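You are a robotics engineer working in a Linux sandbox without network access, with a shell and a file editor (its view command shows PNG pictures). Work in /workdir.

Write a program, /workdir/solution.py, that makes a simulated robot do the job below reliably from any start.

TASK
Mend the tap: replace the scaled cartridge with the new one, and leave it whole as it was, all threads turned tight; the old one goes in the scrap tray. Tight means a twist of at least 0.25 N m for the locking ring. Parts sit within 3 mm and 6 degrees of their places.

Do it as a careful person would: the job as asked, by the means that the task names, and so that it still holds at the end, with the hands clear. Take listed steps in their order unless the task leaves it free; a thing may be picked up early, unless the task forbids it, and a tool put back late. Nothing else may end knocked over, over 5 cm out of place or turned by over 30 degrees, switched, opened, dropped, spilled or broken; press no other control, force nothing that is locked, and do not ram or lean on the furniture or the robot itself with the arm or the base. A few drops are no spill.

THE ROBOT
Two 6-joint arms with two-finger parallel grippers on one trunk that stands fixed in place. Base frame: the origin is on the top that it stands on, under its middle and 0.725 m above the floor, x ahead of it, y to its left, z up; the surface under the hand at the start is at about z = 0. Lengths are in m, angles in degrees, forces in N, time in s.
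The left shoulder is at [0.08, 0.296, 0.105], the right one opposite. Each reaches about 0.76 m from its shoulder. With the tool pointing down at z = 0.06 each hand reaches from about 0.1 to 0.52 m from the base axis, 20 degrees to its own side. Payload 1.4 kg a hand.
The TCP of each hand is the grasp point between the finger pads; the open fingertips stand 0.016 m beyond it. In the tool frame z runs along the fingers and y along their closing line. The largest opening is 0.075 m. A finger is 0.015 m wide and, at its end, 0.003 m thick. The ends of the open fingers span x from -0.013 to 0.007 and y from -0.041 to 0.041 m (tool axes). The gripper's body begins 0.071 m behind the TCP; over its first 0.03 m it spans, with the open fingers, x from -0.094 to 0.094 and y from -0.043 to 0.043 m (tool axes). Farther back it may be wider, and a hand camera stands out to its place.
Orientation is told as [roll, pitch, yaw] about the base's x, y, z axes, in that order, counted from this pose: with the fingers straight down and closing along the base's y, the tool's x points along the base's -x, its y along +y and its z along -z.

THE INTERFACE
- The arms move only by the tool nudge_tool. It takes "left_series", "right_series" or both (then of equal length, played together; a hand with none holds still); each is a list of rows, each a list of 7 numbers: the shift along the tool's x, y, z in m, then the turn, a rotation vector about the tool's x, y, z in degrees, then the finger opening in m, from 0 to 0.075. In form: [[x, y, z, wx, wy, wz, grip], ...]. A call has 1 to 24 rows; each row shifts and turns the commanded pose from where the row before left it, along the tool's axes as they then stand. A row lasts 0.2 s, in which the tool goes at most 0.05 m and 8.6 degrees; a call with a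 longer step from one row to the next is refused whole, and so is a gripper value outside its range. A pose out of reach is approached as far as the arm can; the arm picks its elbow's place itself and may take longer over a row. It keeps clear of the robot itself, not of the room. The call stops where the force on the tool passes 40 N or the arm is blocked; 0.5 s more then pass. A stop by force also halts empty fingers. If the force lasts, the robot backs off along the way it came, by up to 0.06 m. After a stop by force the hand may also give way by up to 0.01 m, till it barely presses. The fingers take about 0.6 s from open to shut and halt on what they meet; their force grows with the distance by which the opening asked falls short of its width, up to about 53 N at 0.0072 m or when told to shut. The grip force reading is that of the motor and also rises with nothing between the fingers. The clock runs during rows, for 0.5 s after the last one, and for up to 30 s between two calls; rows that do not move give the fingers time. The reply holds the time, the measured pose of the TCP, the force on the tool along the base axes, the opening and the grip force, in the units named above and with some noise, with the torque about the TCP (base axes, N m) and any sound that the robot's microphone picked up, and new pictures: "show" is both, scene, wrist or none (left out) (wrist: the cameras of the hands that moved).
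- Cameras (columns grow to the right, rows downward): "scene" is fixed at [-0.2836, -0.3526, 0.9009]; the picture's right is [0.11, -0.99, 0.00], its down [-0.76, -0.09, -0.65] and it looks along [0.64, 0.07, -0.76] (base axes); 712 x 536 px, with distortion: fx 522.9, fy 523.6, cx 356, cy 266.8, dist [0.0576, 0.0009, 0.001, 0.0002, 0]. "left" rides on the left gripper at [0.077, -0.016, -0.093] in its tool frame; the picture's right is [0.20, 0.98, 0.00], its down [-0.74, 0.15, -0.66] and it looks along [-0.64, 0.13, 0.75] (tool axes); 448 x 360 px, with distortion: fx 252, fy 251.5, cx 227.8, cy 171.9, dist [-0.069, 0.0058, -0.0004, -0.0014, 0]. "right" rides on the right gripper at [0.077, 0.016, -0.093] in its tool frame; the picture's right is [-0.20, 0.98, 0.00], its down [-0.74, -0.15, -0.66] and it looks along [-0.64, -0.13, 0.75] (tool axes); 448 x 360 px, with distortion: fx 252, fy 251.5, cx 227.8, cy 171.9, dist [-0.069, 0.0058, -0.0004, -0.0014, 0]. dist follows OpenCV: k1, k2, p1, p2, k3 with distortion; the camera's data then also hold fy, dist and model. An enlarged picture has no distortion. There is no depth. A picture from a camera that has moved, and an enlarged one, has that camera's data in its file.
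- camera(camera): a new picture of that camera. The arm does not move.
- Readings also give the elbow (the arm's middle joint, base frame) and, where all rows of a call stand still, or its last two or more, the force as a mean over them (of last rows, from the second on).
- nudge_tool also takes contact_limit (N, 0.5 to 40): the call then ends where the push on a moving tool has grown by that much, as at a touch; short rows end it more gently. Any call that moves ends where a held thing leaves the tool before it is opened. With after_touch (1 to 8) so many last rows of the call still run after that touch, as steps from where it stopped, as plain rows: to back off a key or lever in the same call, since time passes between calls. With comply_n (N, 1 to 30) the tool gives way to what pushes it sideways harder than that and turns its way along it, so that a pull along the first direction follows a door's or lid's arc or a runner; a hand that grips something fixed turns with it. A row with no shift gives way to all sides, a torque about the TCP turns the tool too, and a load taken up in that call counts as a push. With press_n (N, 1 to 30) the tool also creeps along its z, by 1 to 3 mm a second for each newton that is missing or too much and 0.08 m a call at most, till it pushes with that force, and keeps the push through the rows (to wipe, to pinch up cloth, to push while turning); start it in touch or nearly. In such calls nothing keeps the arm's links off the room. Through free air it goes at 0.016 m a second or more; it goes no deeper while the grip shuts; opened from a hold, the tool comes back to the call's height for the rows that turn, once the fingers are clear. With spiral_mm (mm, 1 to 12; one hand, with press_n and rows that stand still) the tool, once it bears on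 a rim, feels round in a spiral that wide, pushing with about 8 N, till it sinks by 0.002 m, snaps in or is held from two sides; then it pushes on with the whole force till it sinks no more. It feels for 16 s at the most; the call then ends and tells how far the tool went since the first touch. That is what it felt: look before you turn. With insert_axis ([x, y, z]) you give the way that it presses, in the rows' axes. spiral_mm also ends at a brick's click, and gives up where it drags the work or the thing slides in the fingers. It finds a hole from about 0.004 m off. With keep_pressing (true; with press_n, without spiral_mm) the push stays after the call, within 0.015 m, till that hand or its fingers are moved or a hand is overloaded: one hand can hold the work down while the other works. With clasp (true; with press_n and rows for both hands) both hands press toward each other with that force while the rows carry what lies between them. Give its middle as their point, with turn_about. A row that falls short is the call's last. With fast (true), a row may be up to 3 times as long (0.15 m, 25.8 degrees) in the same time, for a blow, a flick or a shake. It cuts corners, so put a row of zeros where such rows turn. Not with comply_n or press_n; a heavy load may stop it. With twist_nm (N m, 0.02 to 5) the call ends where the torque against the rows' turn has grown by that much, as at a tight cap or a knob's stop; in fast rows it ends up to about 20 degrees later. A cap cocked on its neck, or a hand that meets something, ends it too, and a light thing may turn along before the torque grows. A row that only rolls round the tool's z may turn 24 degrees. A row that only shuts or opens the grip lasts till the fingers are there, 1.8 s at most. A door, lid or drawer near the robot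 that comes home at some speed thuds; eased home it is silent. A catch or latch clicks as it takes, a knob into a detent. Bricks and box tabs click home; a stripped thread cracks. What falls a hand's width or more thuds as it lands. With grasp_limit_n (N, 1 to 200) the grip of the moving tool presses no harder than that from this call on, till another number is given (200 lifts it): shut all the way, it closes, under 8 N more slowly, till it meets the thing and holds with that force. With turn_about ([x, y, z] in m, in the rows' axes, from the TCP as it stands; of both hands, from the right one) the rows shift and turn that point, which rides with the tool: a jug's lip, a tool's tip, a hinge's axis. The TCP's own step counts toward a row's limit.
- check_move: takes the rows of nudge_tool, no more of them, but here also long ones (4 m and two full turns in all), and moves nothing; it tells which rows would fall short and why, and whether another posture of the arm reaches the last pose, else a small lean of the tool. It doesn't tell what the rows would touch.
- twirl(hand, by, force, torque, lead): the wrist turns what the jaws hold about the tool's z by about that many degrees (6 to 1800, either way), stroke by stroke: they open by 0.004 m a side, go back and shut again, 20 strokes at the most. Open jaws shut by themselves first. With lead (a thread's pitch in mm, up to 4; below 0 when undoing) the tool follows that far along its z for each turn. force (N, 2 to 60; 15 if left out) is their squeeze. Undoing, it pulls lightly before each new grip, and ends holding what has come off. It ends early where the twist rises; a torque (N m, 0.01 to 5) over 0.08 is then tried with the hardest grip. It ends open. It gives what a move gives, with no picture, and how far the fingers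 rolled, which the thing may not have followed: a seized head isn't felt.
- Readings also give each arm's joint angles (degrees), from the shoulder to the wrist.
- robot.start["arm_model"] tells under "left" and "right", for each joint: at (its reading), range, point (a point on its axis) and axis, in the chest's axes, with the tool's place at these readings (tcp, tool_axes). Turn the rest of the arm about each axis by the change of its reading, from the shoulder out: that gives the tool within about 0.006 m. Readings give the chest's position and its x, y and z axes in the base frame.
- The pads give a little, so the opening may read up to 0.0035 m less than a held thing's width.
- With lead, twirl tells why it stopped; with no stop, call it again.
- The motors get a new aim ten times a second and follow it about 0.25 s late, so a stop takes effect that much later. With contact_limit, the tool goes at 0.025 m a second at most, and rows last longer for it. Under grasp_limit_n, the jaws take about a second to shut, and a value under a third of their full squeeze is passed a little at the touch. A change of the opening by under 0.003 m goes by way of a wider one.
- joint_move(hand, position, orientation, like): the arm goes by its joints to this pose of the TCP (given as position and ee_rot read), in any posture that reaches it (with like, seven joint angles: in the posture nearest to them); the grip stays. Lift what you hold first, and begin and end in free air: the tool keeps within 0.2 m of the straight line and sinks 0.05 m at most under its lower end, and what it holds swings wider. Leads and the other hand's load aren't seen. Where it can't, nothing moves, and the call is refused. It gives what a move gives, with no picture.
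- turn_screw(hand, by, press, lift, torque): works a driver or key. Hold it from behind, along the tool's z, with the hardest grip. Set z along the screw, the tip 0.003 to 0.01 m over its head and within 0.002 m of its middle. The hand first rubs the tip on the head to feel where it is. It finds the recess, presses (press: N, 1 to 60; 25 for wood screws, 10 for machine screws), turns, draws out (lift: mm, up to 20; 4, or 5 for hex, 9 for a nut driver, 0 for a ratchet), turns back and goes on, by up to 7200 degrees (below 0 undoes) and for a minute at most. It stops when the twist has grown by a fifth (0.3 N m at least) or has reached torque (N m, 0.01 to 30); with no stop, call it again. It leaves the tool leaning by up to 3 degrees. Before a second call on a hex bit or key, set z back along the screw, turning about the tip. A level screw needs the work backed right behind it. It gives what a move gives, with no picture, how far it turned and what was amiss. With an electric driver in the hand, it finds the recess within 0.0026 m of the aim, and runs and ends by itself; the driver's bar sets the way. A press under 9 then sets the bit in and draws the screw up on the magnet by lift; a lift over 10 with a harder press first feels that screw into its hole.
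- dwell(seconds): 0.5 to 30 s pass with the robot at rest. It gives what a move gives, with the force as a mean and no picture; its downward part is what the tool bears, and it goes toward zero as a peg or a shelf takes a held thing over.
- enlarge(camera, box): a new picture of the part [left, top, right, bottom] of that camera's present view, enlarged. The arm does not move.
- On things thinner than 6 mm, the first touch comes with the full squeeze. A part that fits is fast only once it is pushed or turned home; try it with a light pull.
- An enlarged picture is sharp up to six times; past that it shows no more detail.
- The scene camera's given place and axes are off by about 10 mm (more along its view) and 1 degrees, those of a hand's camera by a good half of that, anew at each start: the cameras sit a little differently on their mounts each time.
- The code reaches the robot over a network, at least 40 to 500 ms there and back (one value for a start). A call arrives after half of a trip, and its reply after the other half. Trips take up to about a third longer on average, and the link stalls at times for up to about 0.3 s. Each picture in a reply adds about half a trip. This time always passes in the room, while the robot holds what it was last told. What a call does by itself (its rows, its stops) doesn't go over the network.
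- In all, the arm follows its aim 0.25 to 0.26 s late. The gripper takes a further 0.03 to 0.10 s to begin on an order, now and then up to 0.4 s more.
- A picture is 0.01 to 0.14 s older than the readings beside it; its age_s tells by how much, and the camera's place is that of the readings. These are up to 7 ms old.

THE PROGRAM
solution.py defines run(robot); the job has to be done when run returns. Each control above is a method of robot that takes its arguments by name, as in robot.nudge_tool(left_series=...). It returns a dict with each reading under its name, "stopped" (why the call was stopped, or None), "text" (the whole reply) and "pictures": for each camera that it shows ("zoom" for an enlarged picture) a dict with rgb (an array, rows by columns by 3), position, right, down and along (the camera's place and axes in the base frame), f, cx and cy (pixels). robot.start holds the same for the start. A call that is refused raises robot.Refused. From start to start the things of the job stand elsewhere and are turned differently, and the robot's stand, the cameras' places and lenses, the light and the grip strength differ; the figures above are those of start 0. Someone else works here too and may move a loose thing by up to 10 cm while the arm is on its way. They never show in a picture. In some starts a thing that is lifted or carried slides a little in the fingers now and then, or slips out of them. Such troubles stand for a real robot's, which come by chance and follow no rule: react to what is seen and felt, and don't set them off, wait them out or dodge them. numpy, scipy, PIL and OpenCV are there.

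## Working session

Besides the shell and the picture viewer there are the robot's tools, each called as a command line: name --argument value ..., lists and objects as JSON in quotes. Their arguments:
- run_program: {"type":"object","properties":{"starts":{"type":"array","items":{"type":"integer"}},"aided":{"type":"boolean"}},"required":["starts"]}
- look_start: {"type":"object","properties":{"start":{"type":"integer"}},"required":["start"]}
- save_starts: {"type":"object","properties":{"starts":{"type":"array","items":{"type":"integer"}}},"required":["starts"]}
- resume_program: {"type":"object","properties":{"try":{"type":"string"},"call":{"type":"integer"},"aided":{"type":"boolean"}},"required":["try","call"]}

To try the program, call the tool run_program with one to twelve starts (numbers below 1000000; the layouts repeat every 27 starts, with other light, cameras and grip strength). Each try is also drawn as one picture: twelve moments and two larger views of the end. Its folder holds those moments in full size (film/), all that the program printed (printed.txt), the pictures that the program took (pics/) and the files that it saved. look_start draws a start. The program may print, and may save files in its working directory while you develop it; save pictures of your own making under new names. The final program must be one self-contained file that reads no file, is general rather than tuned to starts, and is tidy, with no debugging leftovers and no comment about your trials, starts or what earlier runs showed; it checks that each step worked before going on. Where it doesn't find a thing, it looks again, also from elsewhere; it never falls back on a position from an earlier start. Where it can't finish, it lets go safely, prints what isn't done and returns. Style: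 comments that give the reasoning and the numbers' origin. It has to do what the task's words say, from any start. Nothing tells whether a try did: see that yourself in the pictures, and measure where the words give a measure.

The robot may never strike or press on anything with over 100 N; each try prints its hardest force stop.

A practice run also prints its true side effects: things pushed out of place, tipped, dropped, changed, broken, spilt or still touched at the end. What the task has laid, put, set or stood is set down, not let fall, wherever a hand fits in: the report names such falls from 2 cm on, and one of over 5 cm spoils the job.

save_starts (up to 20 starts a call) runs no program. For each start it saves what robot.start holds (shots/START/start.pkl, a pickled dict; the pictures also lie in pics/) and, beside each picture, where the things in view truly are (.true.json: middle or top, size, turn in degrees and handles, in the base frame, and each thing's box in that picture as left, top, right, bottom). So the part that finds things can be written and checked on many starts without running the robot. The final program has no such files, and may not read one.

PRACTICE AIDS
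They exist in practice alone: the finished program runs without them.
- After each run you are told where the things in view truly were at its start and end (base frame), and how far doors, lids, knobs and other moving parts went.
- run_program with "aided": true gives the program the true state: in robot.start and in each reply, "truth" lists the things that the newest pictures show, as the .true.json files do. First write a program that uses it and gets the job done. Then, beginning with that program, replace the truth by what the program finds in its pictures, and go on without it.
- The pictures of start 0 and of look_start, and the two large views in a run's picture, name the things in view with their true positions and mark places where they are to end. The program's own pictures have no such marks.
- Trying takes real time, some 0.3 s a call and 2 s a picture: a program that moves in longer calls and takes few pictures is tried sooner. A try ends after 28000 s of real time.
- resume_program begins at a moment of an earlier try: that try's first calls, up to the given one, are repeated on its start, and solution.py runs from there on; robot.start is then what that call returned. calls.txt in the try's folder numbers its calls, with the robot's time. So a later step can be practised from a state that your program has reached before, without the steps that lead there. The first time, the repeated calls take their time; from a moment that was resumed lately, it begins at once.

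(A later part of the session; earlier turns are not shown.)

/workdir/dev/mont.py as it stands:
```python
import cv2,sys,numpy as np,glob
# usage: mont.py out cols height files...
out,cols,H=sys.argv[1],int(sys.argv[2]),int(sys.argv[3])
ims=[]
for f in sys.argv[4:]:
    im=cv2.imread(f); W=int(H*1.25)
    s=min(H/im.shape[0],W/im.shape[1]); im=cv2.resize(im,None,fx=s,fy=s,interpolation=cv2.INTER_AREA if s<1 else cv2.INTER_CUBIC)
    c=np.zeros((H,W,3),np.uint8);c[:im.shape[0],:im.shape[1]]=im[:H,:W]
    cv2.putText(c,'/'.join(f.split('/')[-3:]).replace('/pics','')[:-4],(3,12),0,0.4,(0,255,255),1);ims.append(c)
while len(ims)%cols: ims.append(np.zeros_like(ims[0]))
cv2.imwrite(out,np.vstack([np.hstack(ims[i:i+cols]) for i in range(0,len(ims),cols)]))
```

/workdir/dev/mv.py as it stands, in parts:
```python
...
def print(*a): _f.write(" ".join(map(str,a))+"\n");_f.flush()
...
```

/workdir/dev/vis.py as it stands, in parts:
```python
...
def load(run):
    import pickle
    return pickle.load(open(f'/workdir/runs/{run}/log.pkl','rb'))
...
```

View /tmp/m1.png

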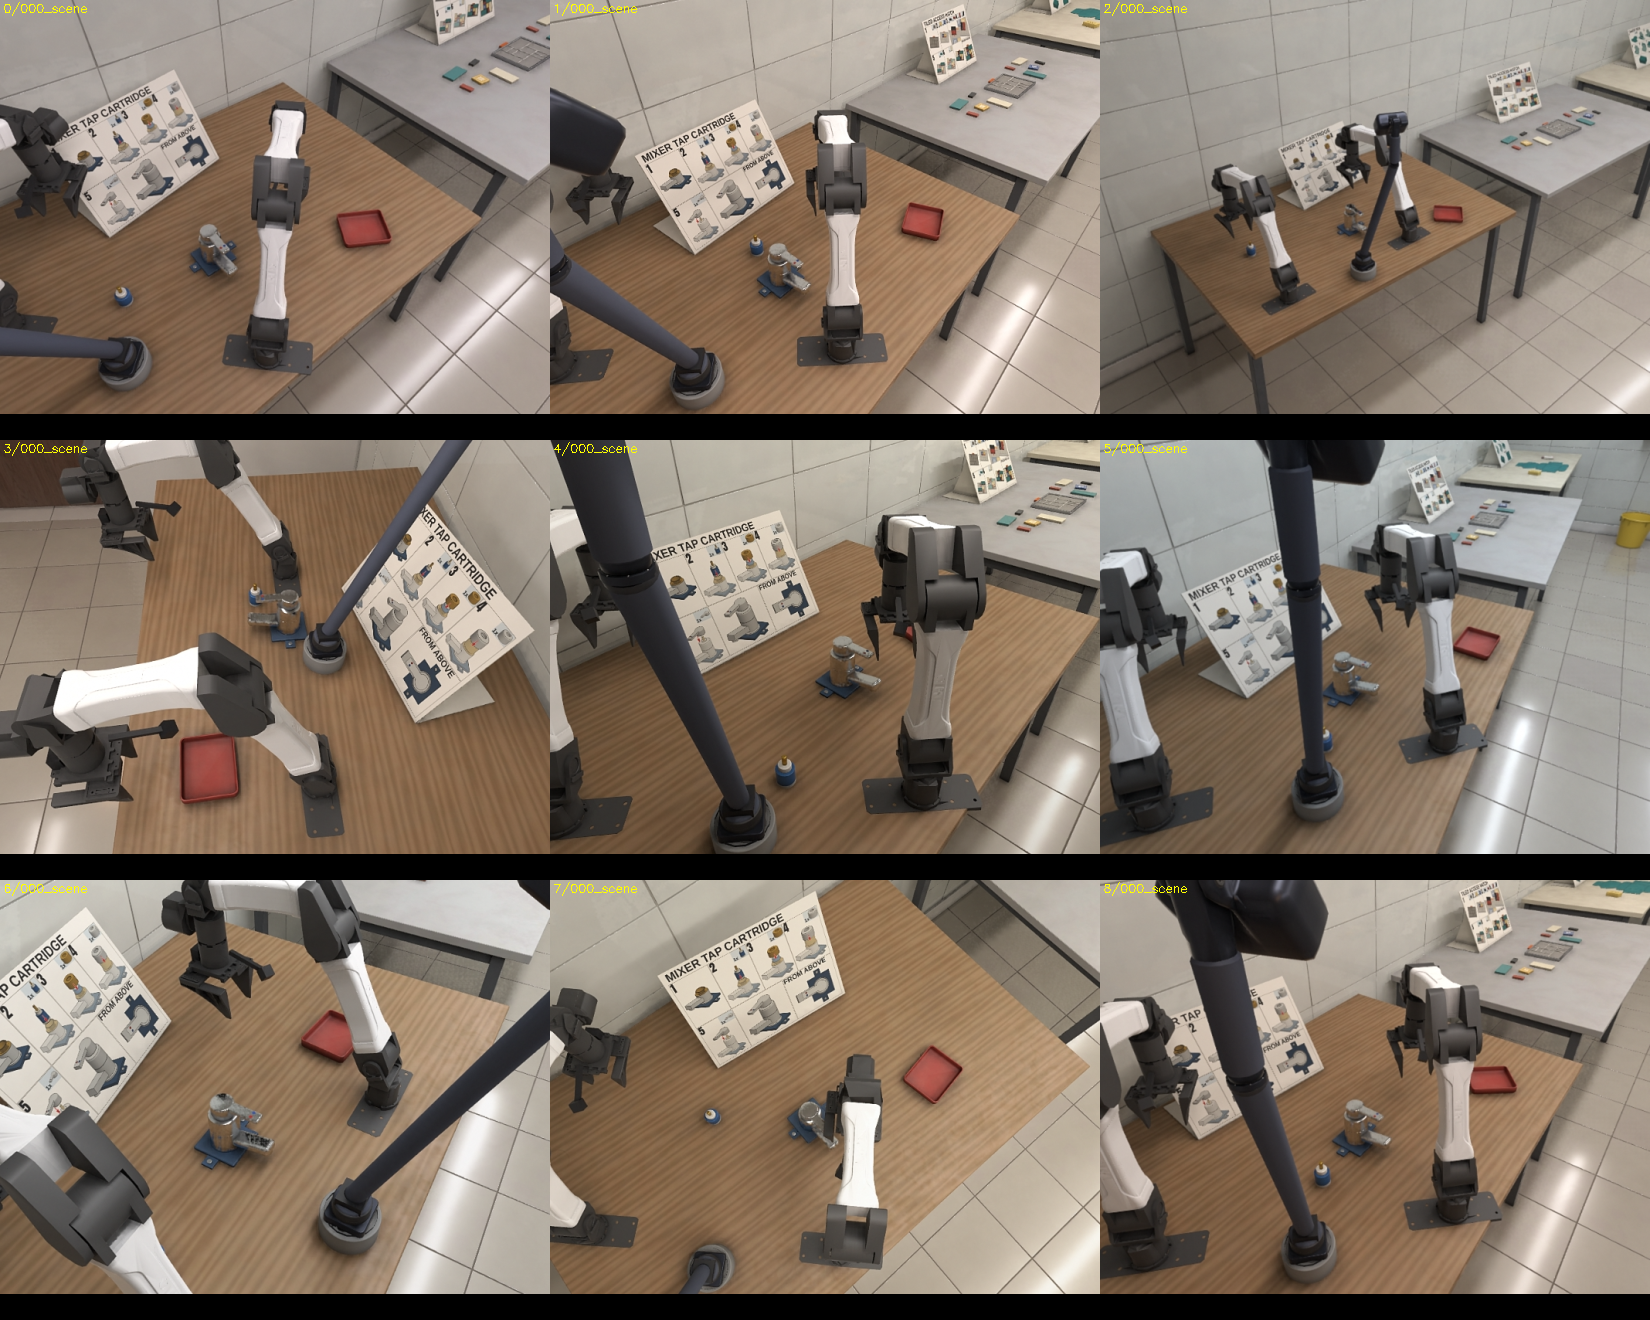

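View /tmp/m2.png

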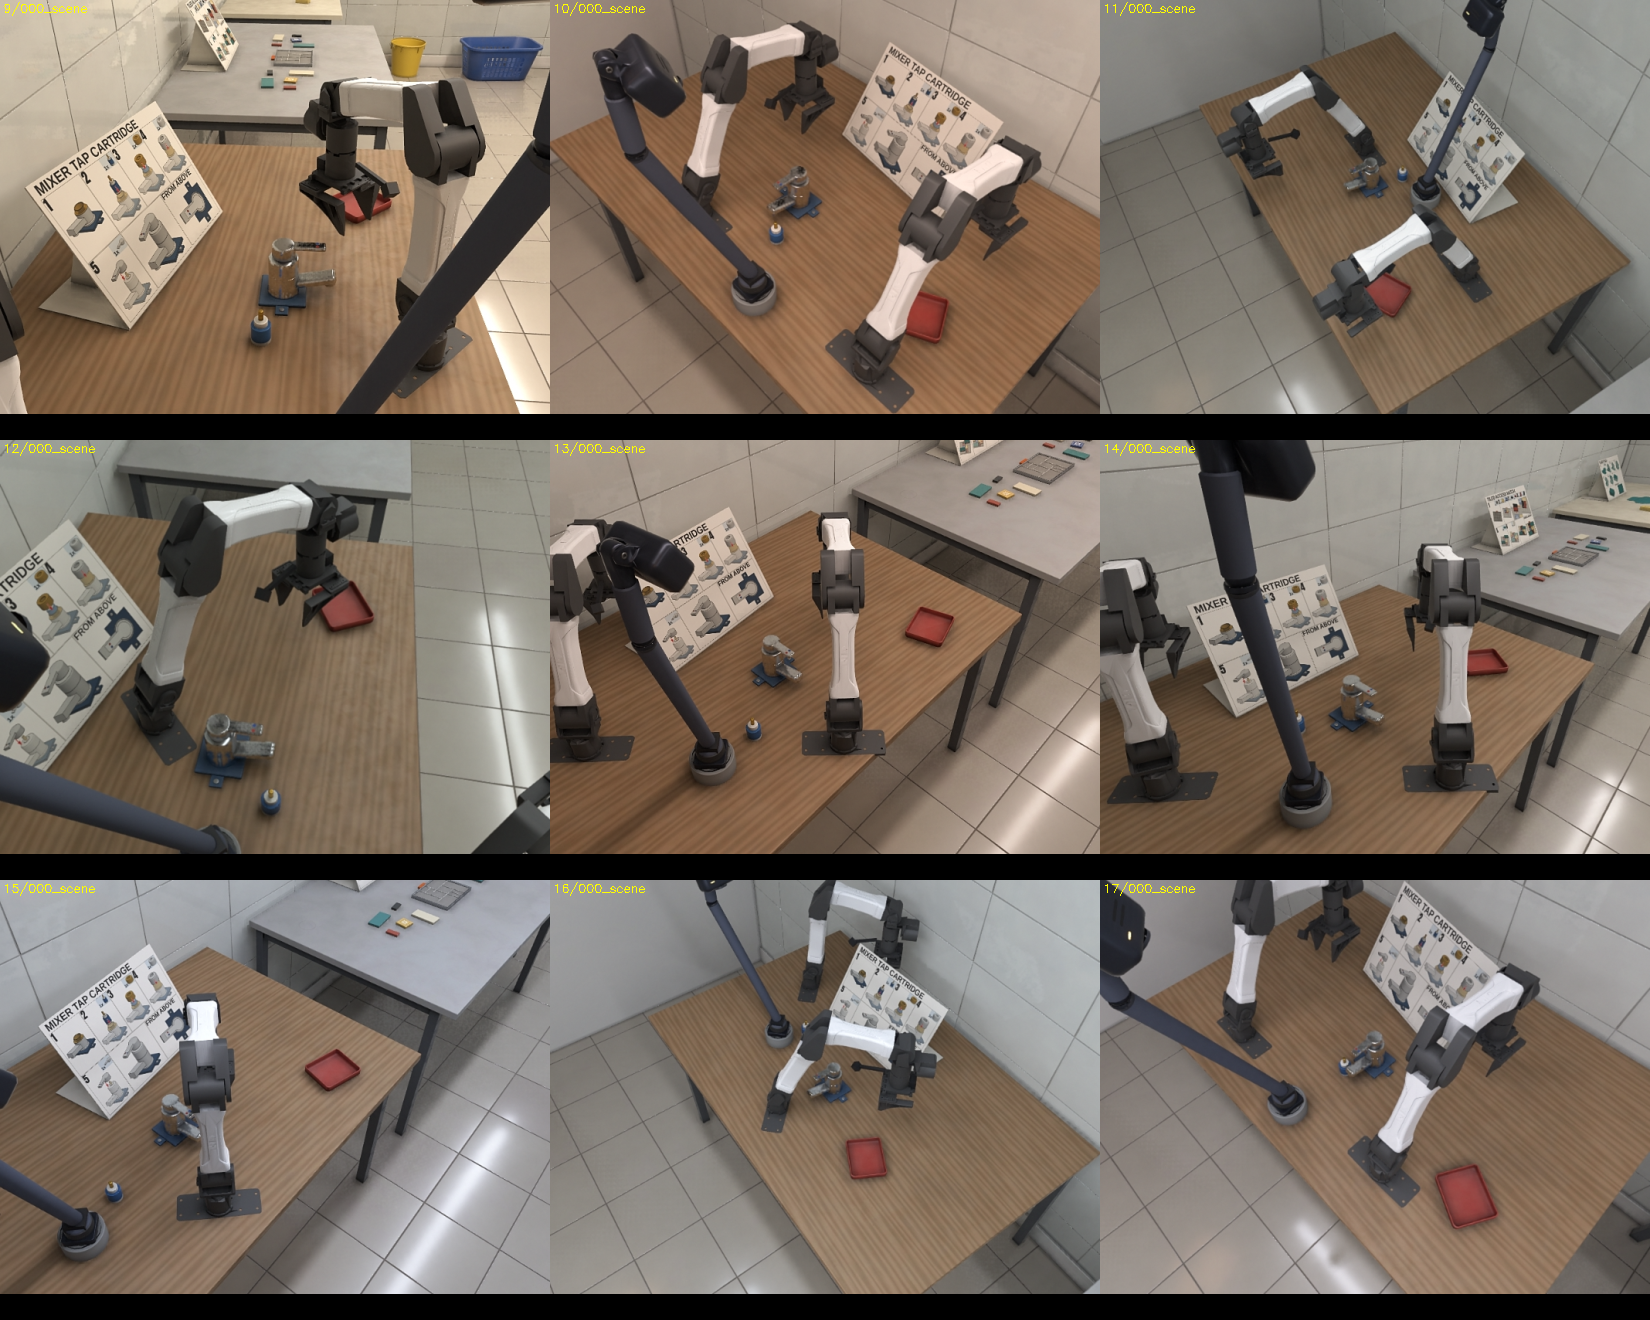

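View /tmp/m3.png

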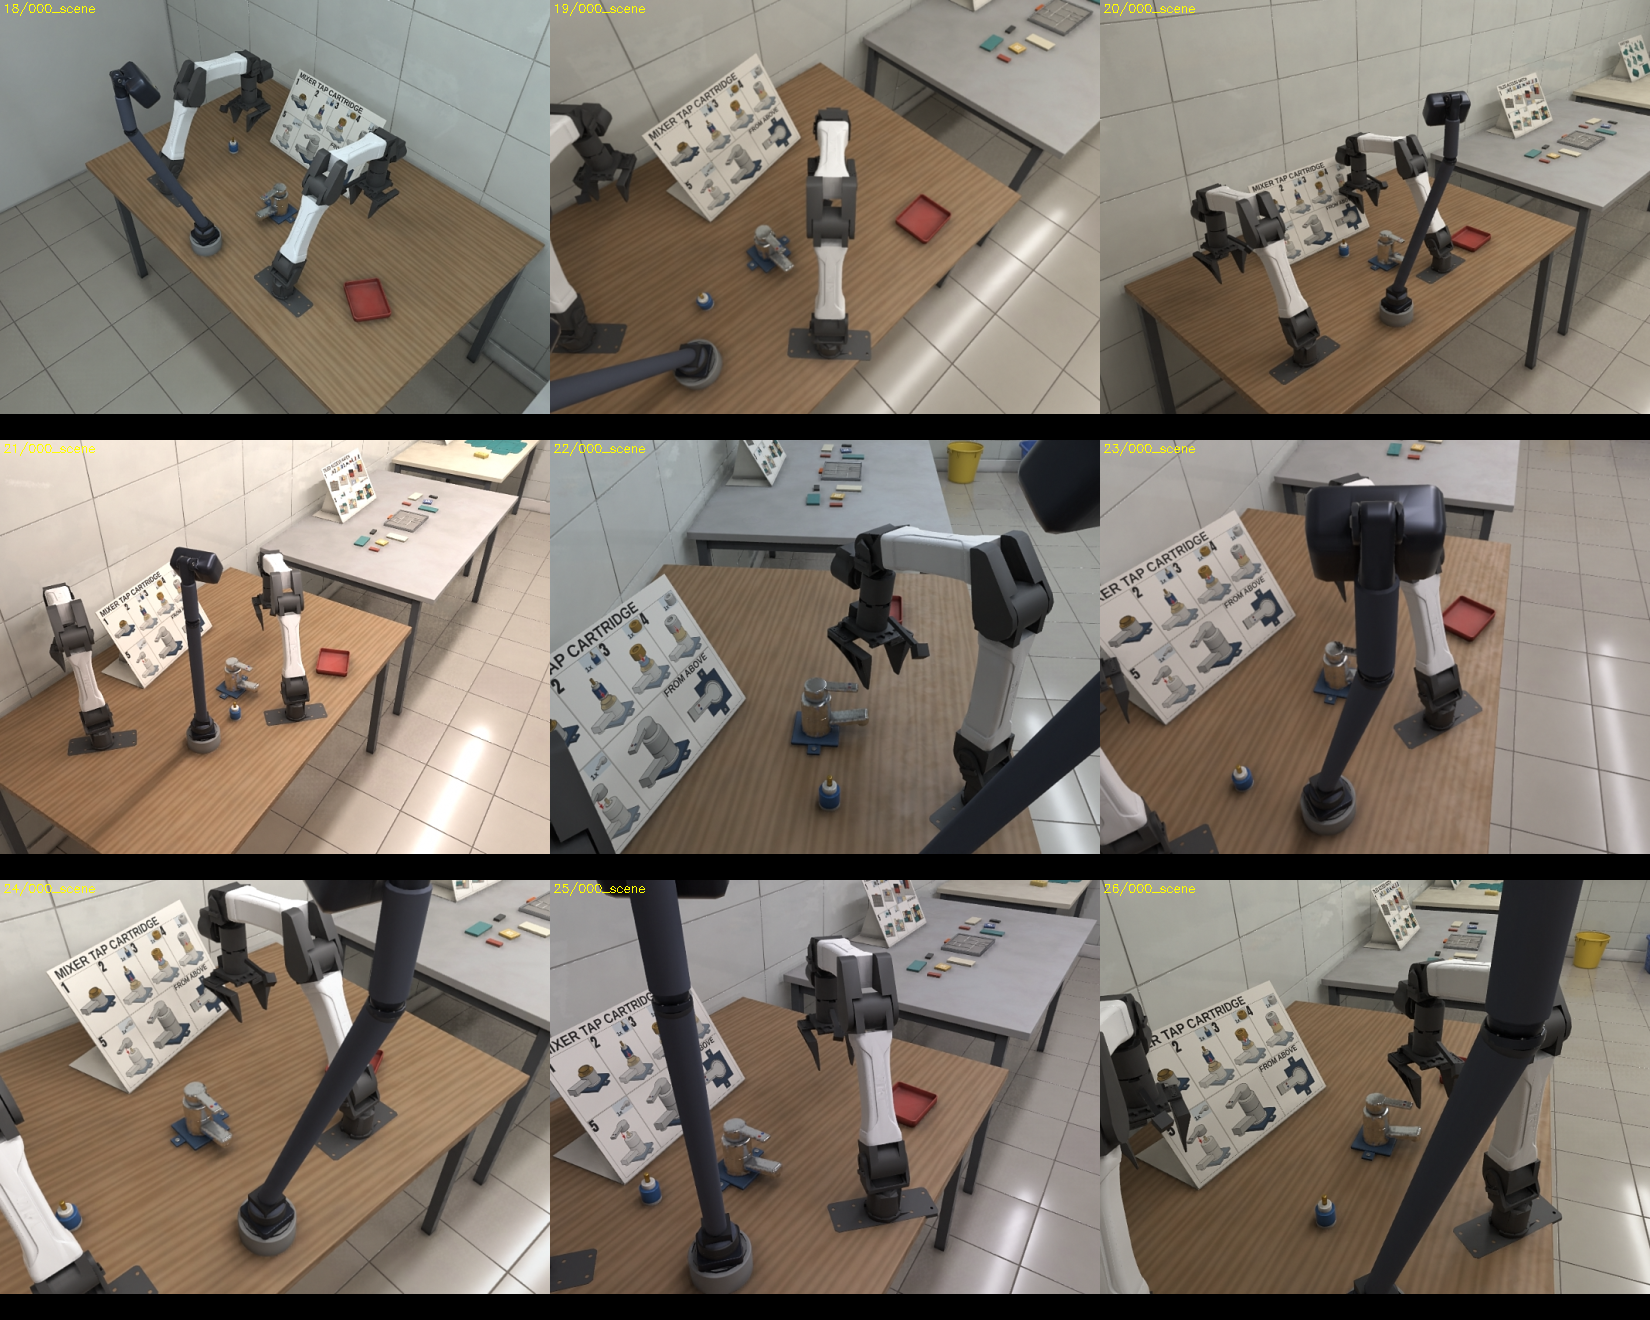

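```bash
cd /workdir; cat > dev/layouts.py <<'E'
import json,glob,pickle,numpy as np
def layout(i):
    d={}
    for f in glob.glob(f'/workdir/shots/{i}/pics/*.true.json'):
        for t in json.load(open(f))['things']:
            if 'centre' in t: d[t['name']]=t
    return d
if __name__=='__main__':
    import cv2
    ims=[]
    for i in range(27):
        d=layout(i);s=pickle.load(open(f'/workdir/shots/{i}/start.pkl','rb'))
        g=lambda n:(d[n]['centre'][:2]+[d[n]['yaw']]) if n in d else None
        print(i,'tap',g('cover dome'),'cart',g('new cartridge'),'tray',g('scrap tray'),'leaf',g('leaflet'),'L',s['left_position'],'R',s['right_position'])
        im=np.full((300,400,3),255,np.uint8);S=260
        P=lambda x,y:(int(200-y*S),int(220-x*S))
        def rect(t,col,sz=None):
            a=np.radians(t['yaw']);R=np.array([[np.cos(a),-np.sin(a)],[np.sin(a),np.cos(a)]]);sz=np.array(sz or t['size'][:2])/2
            q=[P(*(R@(sz*k)+t['centre'][:2])) for k in([1,1],[1,-1],[-1,-1],[-1,1])];cv2.polylines(im,[np.array(q)],True,col,1)
        for n,c in(('leaflet',(0,0,0)),('scrap tray',(0,0,255)),('tap handle',(100,100,100))):
            if n in d: rect(d[n],c)
        if 'cover dome' in d: rect(d['cover dome'],(255,0,0),[.09,.09])
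        if 'new cartridge' in d: cv2.circle(im,P(*d['new cartridge']['centre'][:2]),5,(255,100,0),-1)
        cv2.circle(im,P(0,0),13,(0,0,0),1)
        for y in(.3,-.3): cv2.circle(im,P(.06,y),10,(0,0,0),-1);cv2.circle(im,P(.06,y),int(.39*S),(0,200,0),1)
        for h in('left','right'): cv2.drawMarker(im,P(*s[h+'_position'][:2]),(0,150,0),0,12,2)
        cv2.putText(im,str(i),(5,20),0,.7,(0,0,0),2);cv2.rectangle(im,(0,0),(399,299),(0,0,0),1);ims.append(im)
    ims+= [ims[0]*0]*3
    cv2.imwrite('/tmp/lay.png',np.vstack([np.hstack(ims[i:i+5]) for i in range(0,30,5)]))
E
python3 dev/layouts.py; python3 dev/mont.py /tmp/m4.png 4 330 runs/009_start9/pics/*.png
```

```text
0 tap [0.301, -0.124, -45.0] cart [0.151, 0.062, -75.0] tray [0.433, -0.524, -76.0] leaf [0.557, 0.132, -34.0] L [0.2948, 0.2441, 0.1472] R [0.3978, -0.2964, 0.122]
1 tap [0.265, -0.159, -45.0] cart [0.366, -0.091, 138.0] tray [0.46, -0.586, -23.0] leaf [0.584, 0.014, -41.0] L [0.3969, 0.2972, 0.1167] R [0.3961, -0.2964, 0.1223]
2 tap [0.275, -0.15, -90.0] cart [0.382, 0.277, -86.0] tray [0.076, -0.554, -135.0] leaf [0.654, -0.263, -80.0] L [0.3983, 0.2968, 0.1164] R [0.3973, -0.2965, 0.1216]
3 tap [0.075, -0.1, 90.0] cart [0.15, -0.194, -129.0] tray [0.274, 0.252, 93.0] leaf None L [0.3963, 0.2969, 0.1152] R [0.3988, -0.2967, 0.1213]
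4 tap [0.371, -0.194, -45.0] cart [0.103, -0.064, 162.0] tray [0.553, -0.442, -63.0] leaf [0.614, 0.06, -49.0] L [0.3969, 0.2964, 0.1258] R [0.3051, -0.2973, 0.1282]
5 tap [0.301, -0.124, -45.0] cart [0.125, -0.036, 24.0] tray [0.387, -0.565, -48.0] leaf [0.552, 0.031, -49.0] L [0.3967, 0.2965, 0.1168] R [0.3962, -0.2968, 0.122]
6 tap [0.275, -0.05, -90.0] cart None tray [0.219, -0.418, -95.0] leaf [0.637, -0.059, -79.0] L [0.3949, 0.297, 0.1208] R [0.3967, -0.297, 0.1222]
7 tap [0.371, -0.194, -45.0] cart [0.355, 0.06, -76.0] tray [0.525, -0.513, -35.0] leaf [0.699, -0.034, -52.0] L [0.3961, 0.2963, 0.1228] R [0.3048, -0.2968, 0.1276]
8 tap [0.301, -0.124, -45.0] cart [0.178, -0.032, 139.0] tray [0.473, -0.542, -96.0] leaf [0.567, 0.166, -51.0] L [0.3052, 0.297, 0.1259] R [0.3973, -0.2966, 0.1278]
9 tap [0.336, -0.23, -45.0] cart [0.267, -0.116, -36.0] tray [0.456, -0.585, -92.0] leaf [0.626, -0.086, -59.0] L [0.3956, 0.2965, 0.123] R [0.293, -0.3749, 0.1271]
10 tap [0.275, 0.15, -90.0] cart [0.148, 0.094, -110.0] tray [0.229, -0.287, -64.0] leaf [0.614, 0.039, -100.0] L [0.3965, 0.2964, 0.1195] R [0.3926, -0.2964, 0.1246]
11 tap [0.125, -0.15, 90.0] cart [0.019, -0.114, 5.0] tray [0.308, 0.235, 117.0] leaf None L [0.3976, 0.2962, 0.1163] R [0.398, -0.2966, 0.1218]
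12 tap [0.124, 0.159, 45.0] cart [0.137, 0.023, -75.0] tray [0.561, 0.315, 72.0] leaf None L [0.3935, 0.2968, 0.1183] R [0.396, -0.2967, 0.1225]
13 tap [0.301, -0.124, -45.0] cart [0.085, -0.085, -166.0] tray [0.458, -0.574, -29.0] leaf [0.513, 0.096, -38.0] L [0.393, 0.298, 0.1161] R [0.3971, -0.2968, 0.1221]
14 tap [0.265, -0.088, -45.0] cart [0.214, 0.045, -168.0] tray [0.483, -0.479, -83.0] leaf [0.477, 0.116, -48.0] L [0.2888, 0.3752, 0.1319] R [0.396, -0.2962, 0.1262]
15 tap [0.301, -0.194, -45.0] cart [0.105, -0.055, -169.0] tray [0.466, -0.649, -59.0] leaf [0.571, -0.065, -36.0] L [0.3971, 0.2971, 0.1254] R [0.3039, -0.2969, 0.1262]
16 tap [0.23, -0.194, -45.0] cart [0.092, 0.04, 117.0] tray [0.372, -0.45, -74.0] leaf [0.372, 0.071, -42.0] L [0.3053, 0.2969, 0.1317] R [0.3963, -0.2964, 0.1268]
17 tap [0.275, -0.05, -90.0] cart [0.191, -0.017, -34.0] tray [0.153, -0.484, -119.0] leaf [0.552, 0.015, -103.0] L [0.3981, 0.2965, 0.1113] R [0.3969, -0.2968, 0.1219]
18 tap [0.275, -0.05, -90.0] cart [0.362, 0.307, 7.0] tray [0.215, -0.495, -123.0] leaf [0.59, 0.041, -91.0] L [0.3969, 0.2966, 0.1174] R [0.3972, -0.2969, 0.1222]
19 tap [0.301, -0.124, -45.0] cart [0.149, 0.017, -60.0] tray [0.421, -0.56, -42.0] leaf [0.621, 0.017, -35.0] L [0.3963, 0.2968, 0.1165] R [0.3961, -0.2962, 0.122]
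20 tap [0.225, -0.2, -90.0] cart [0.363, -0.13, -149.0] tray [0.092, -0.515, -87.0] leaf [0.539, -0.13, -92.0] L [0.3975, 0.2967, 0.1171] R [0.3966, -0.297, 0.1218]
21 tap [0.23, -0.124, -45.0] cart [0.083, -0.108, 66.0] tray [0.282, -0.492, -22.0] leaf [0.505, 0.116, -39.0] L [0.2913, 0.3743, 0.1281] R [0.3969, -0.2969, 0.122]
22 tap [0.371, -0.194, -45.0] cart [0.221, -0.098, 18.0] tray [0.595, -0.596, -46.0] leaf [0.525, 0.092, -63.0] L [0.3044, 0.2972, 0.1379] R [0.3018, -0.2979, 0.1289]
23 tap [0.265, -0.159, -45.0] cart [0.131, 0.118, 161.0] tray [0.275, -0.548, -69.0] leaf [0.522, 0.06, -65.0] L [0.3056, 0.2967, 0.1177] R [0.3964, -0.2969, 0.1217]
24 tap [0.275, -0.05, -90.0] cart [0.238, 0.249, -137.0] tray [0.196, -0.443, -65.0] leaf [0.621, -0.159, -72.0] L [0.3954, 0.2968, 0.1095] R [0.3981, -0.2968, 0.1265]
25 tap [0.23, -0.053, -45.0] cart [0.187, 0.115, 177.0] tray [0.351, -0.461, -49.0] leaf [0.459, 0.105, -40.0] L [0.2914, 0.3758, 0.1303] R [0.3969, -0.2968, 0.125]
26 tap [0.371, -0.194, -45.0] cart [0.213, -0.01, -130.0] tray [0.496, -0.534, -54.0] leaf [0.592, 0.052, -58.0] L [0.3875, 0.2206, 0.1256] R [0.3046, -0.2966, 0.1275]
```

View /tmp/lay.png

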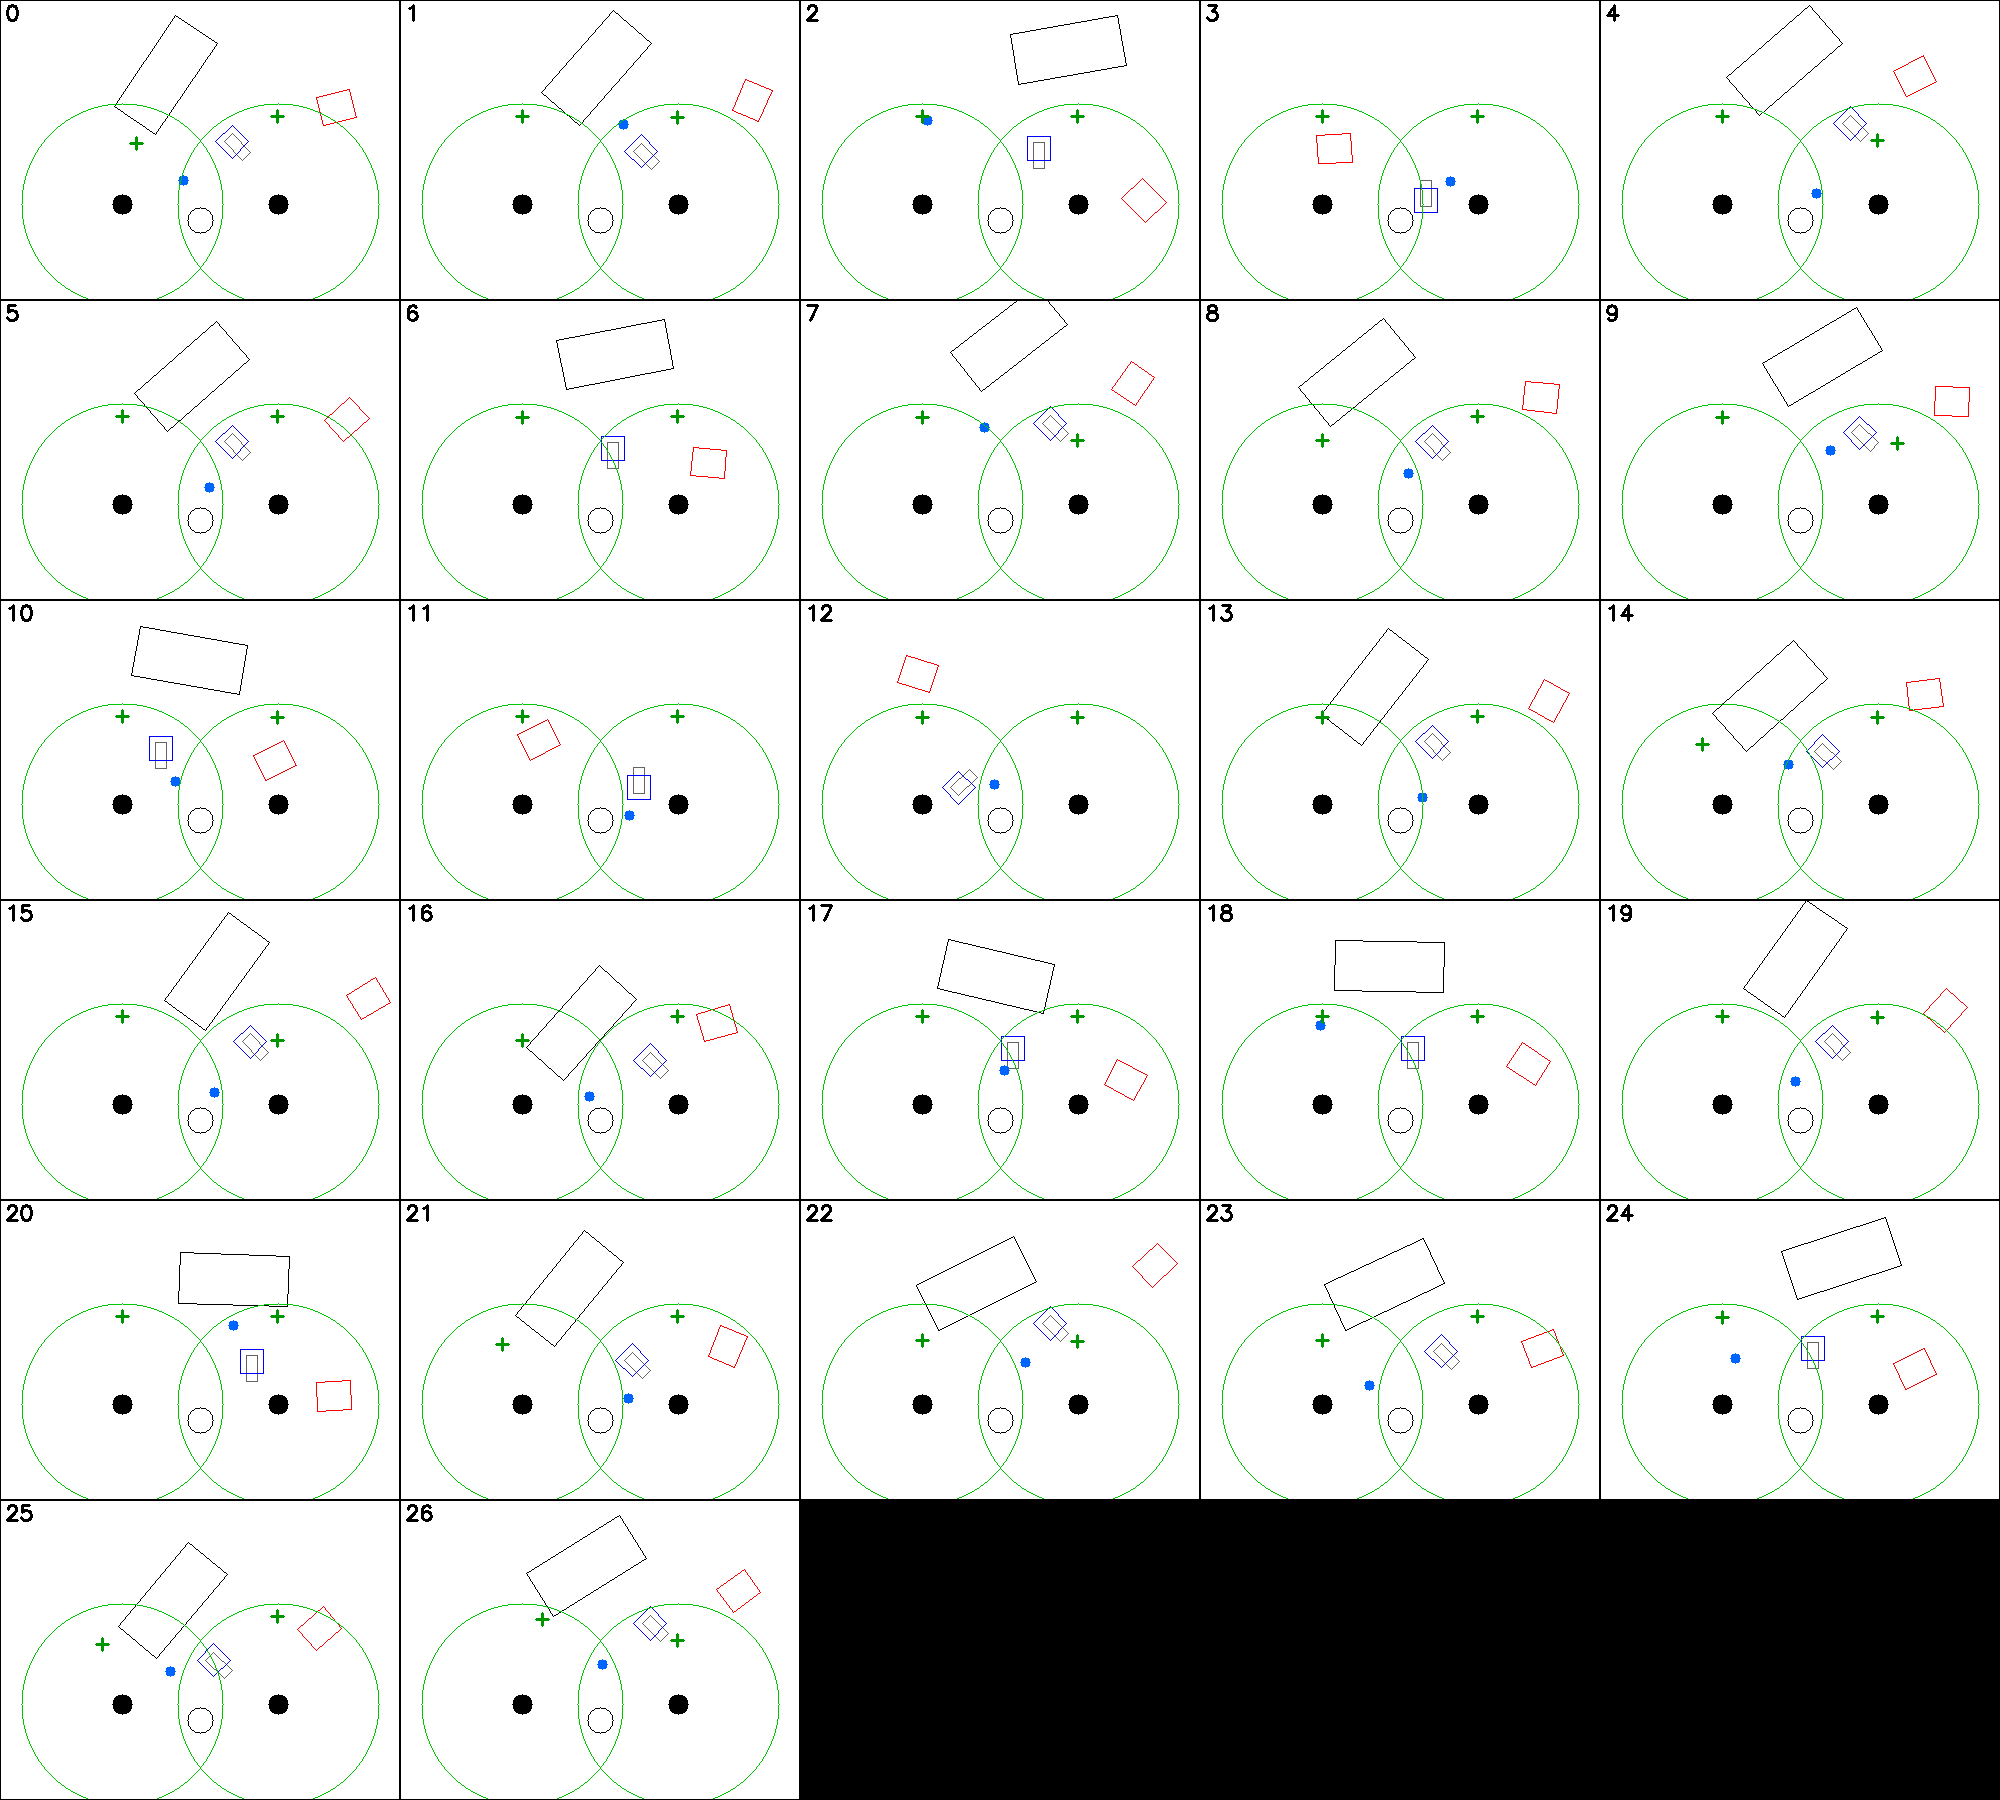

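View /tmp/m4.png

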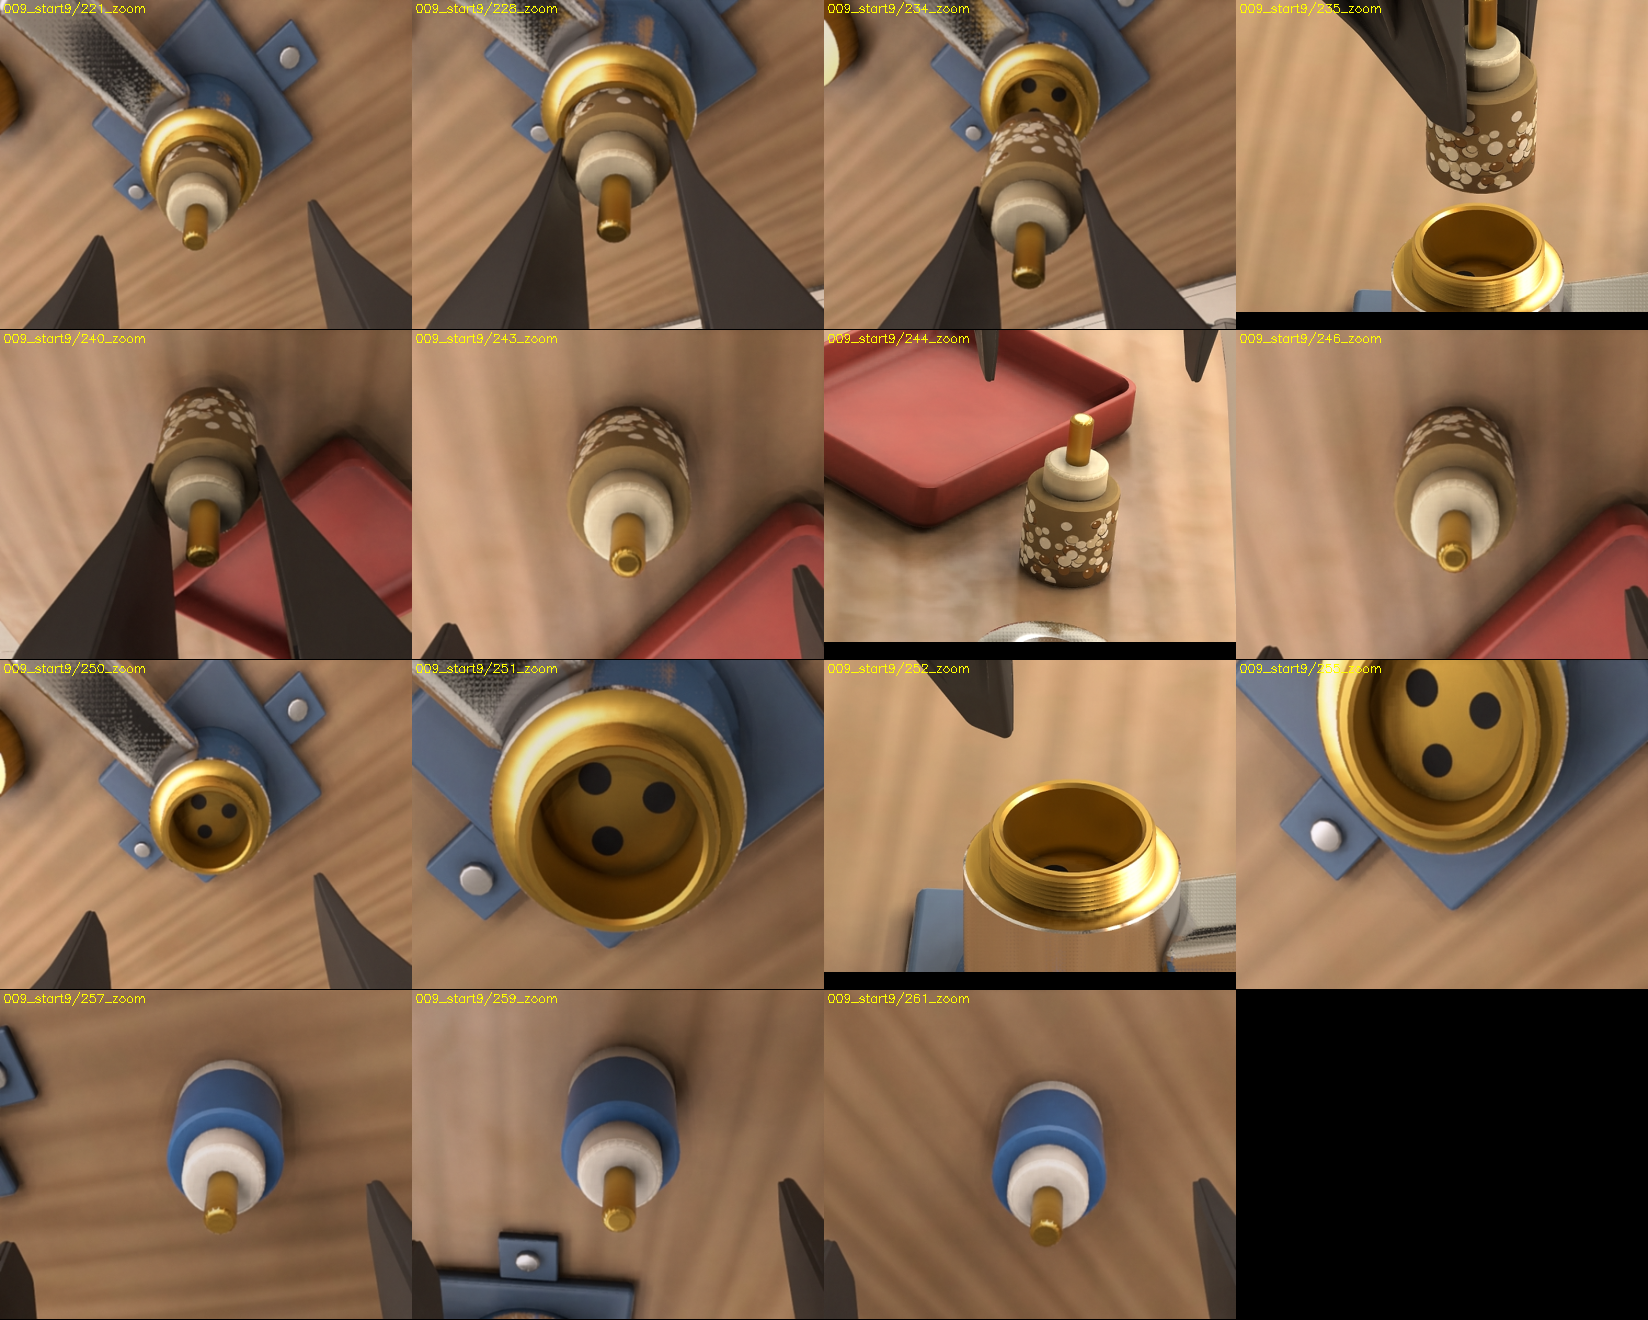

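```bash
cd /workdir; ls runs/006_start9/pics/*.png runs/008_start9/pics/*.png | wc -l; python3 dev/mont.py /tmp/m4.png 6 250 runs/006_start9/pics/*zoom.png $(ls runs/008_start9/pics/*zoom.png | tail -12); grep -h -i -A3 "check" runs/005_start12/log.txt | cut -c1-600 | head -20; python3 - <<'E'
import pickle
s=pickle.load(open('shots/0/start.pkl','rb'))
print(s['arm_model']['right'])
E
```

```text
45
{'at': [0.42, 25.8, 0.0, 73.71, 81.62, 89.74, 0.33], 'range': [[-148.0, 173.0], [-88.0, 118.0], [0.0, 0.0], [2.0, 175.0], [-88.0, 88.0], [2.0, 178.0], [-118.0, 118.0]], 'point': [[0.06, -0.3, -0.0409], [0.08, -0.2998, 0.0], [0.08, -0.2998, 0.0], [0.1949, -0.299, 0.2377], [0.4465, -0.2971, 0.2564], [0.4845, -0.2969, 0.1816], [0.4443, -0.297, 0.1471]], 'axis': [[0.0, 0.0, 1.0], [-0.0074, 1.0, 0.0], [0.0, 0.0, 0.0], [-0.0074, 1.0, 0.0], [-0.0074, 1.0, 0.0], [-0.9998, -0.0074, 0.0199], [-0.0199, 0.0044, -0.9998]], 'slides': [False, False, False, False, False, False, False], 'tcp': [0.3977, -0.2965, 0.017], 'tool_axes': [[-0.9998, -0.0016, 0.0199], [-0.0015, 1.0, 0.0045], [-0.0199, 0.0044, -0.9998]]}grep: runs/005_start12/log.txt: No such file or directory
```

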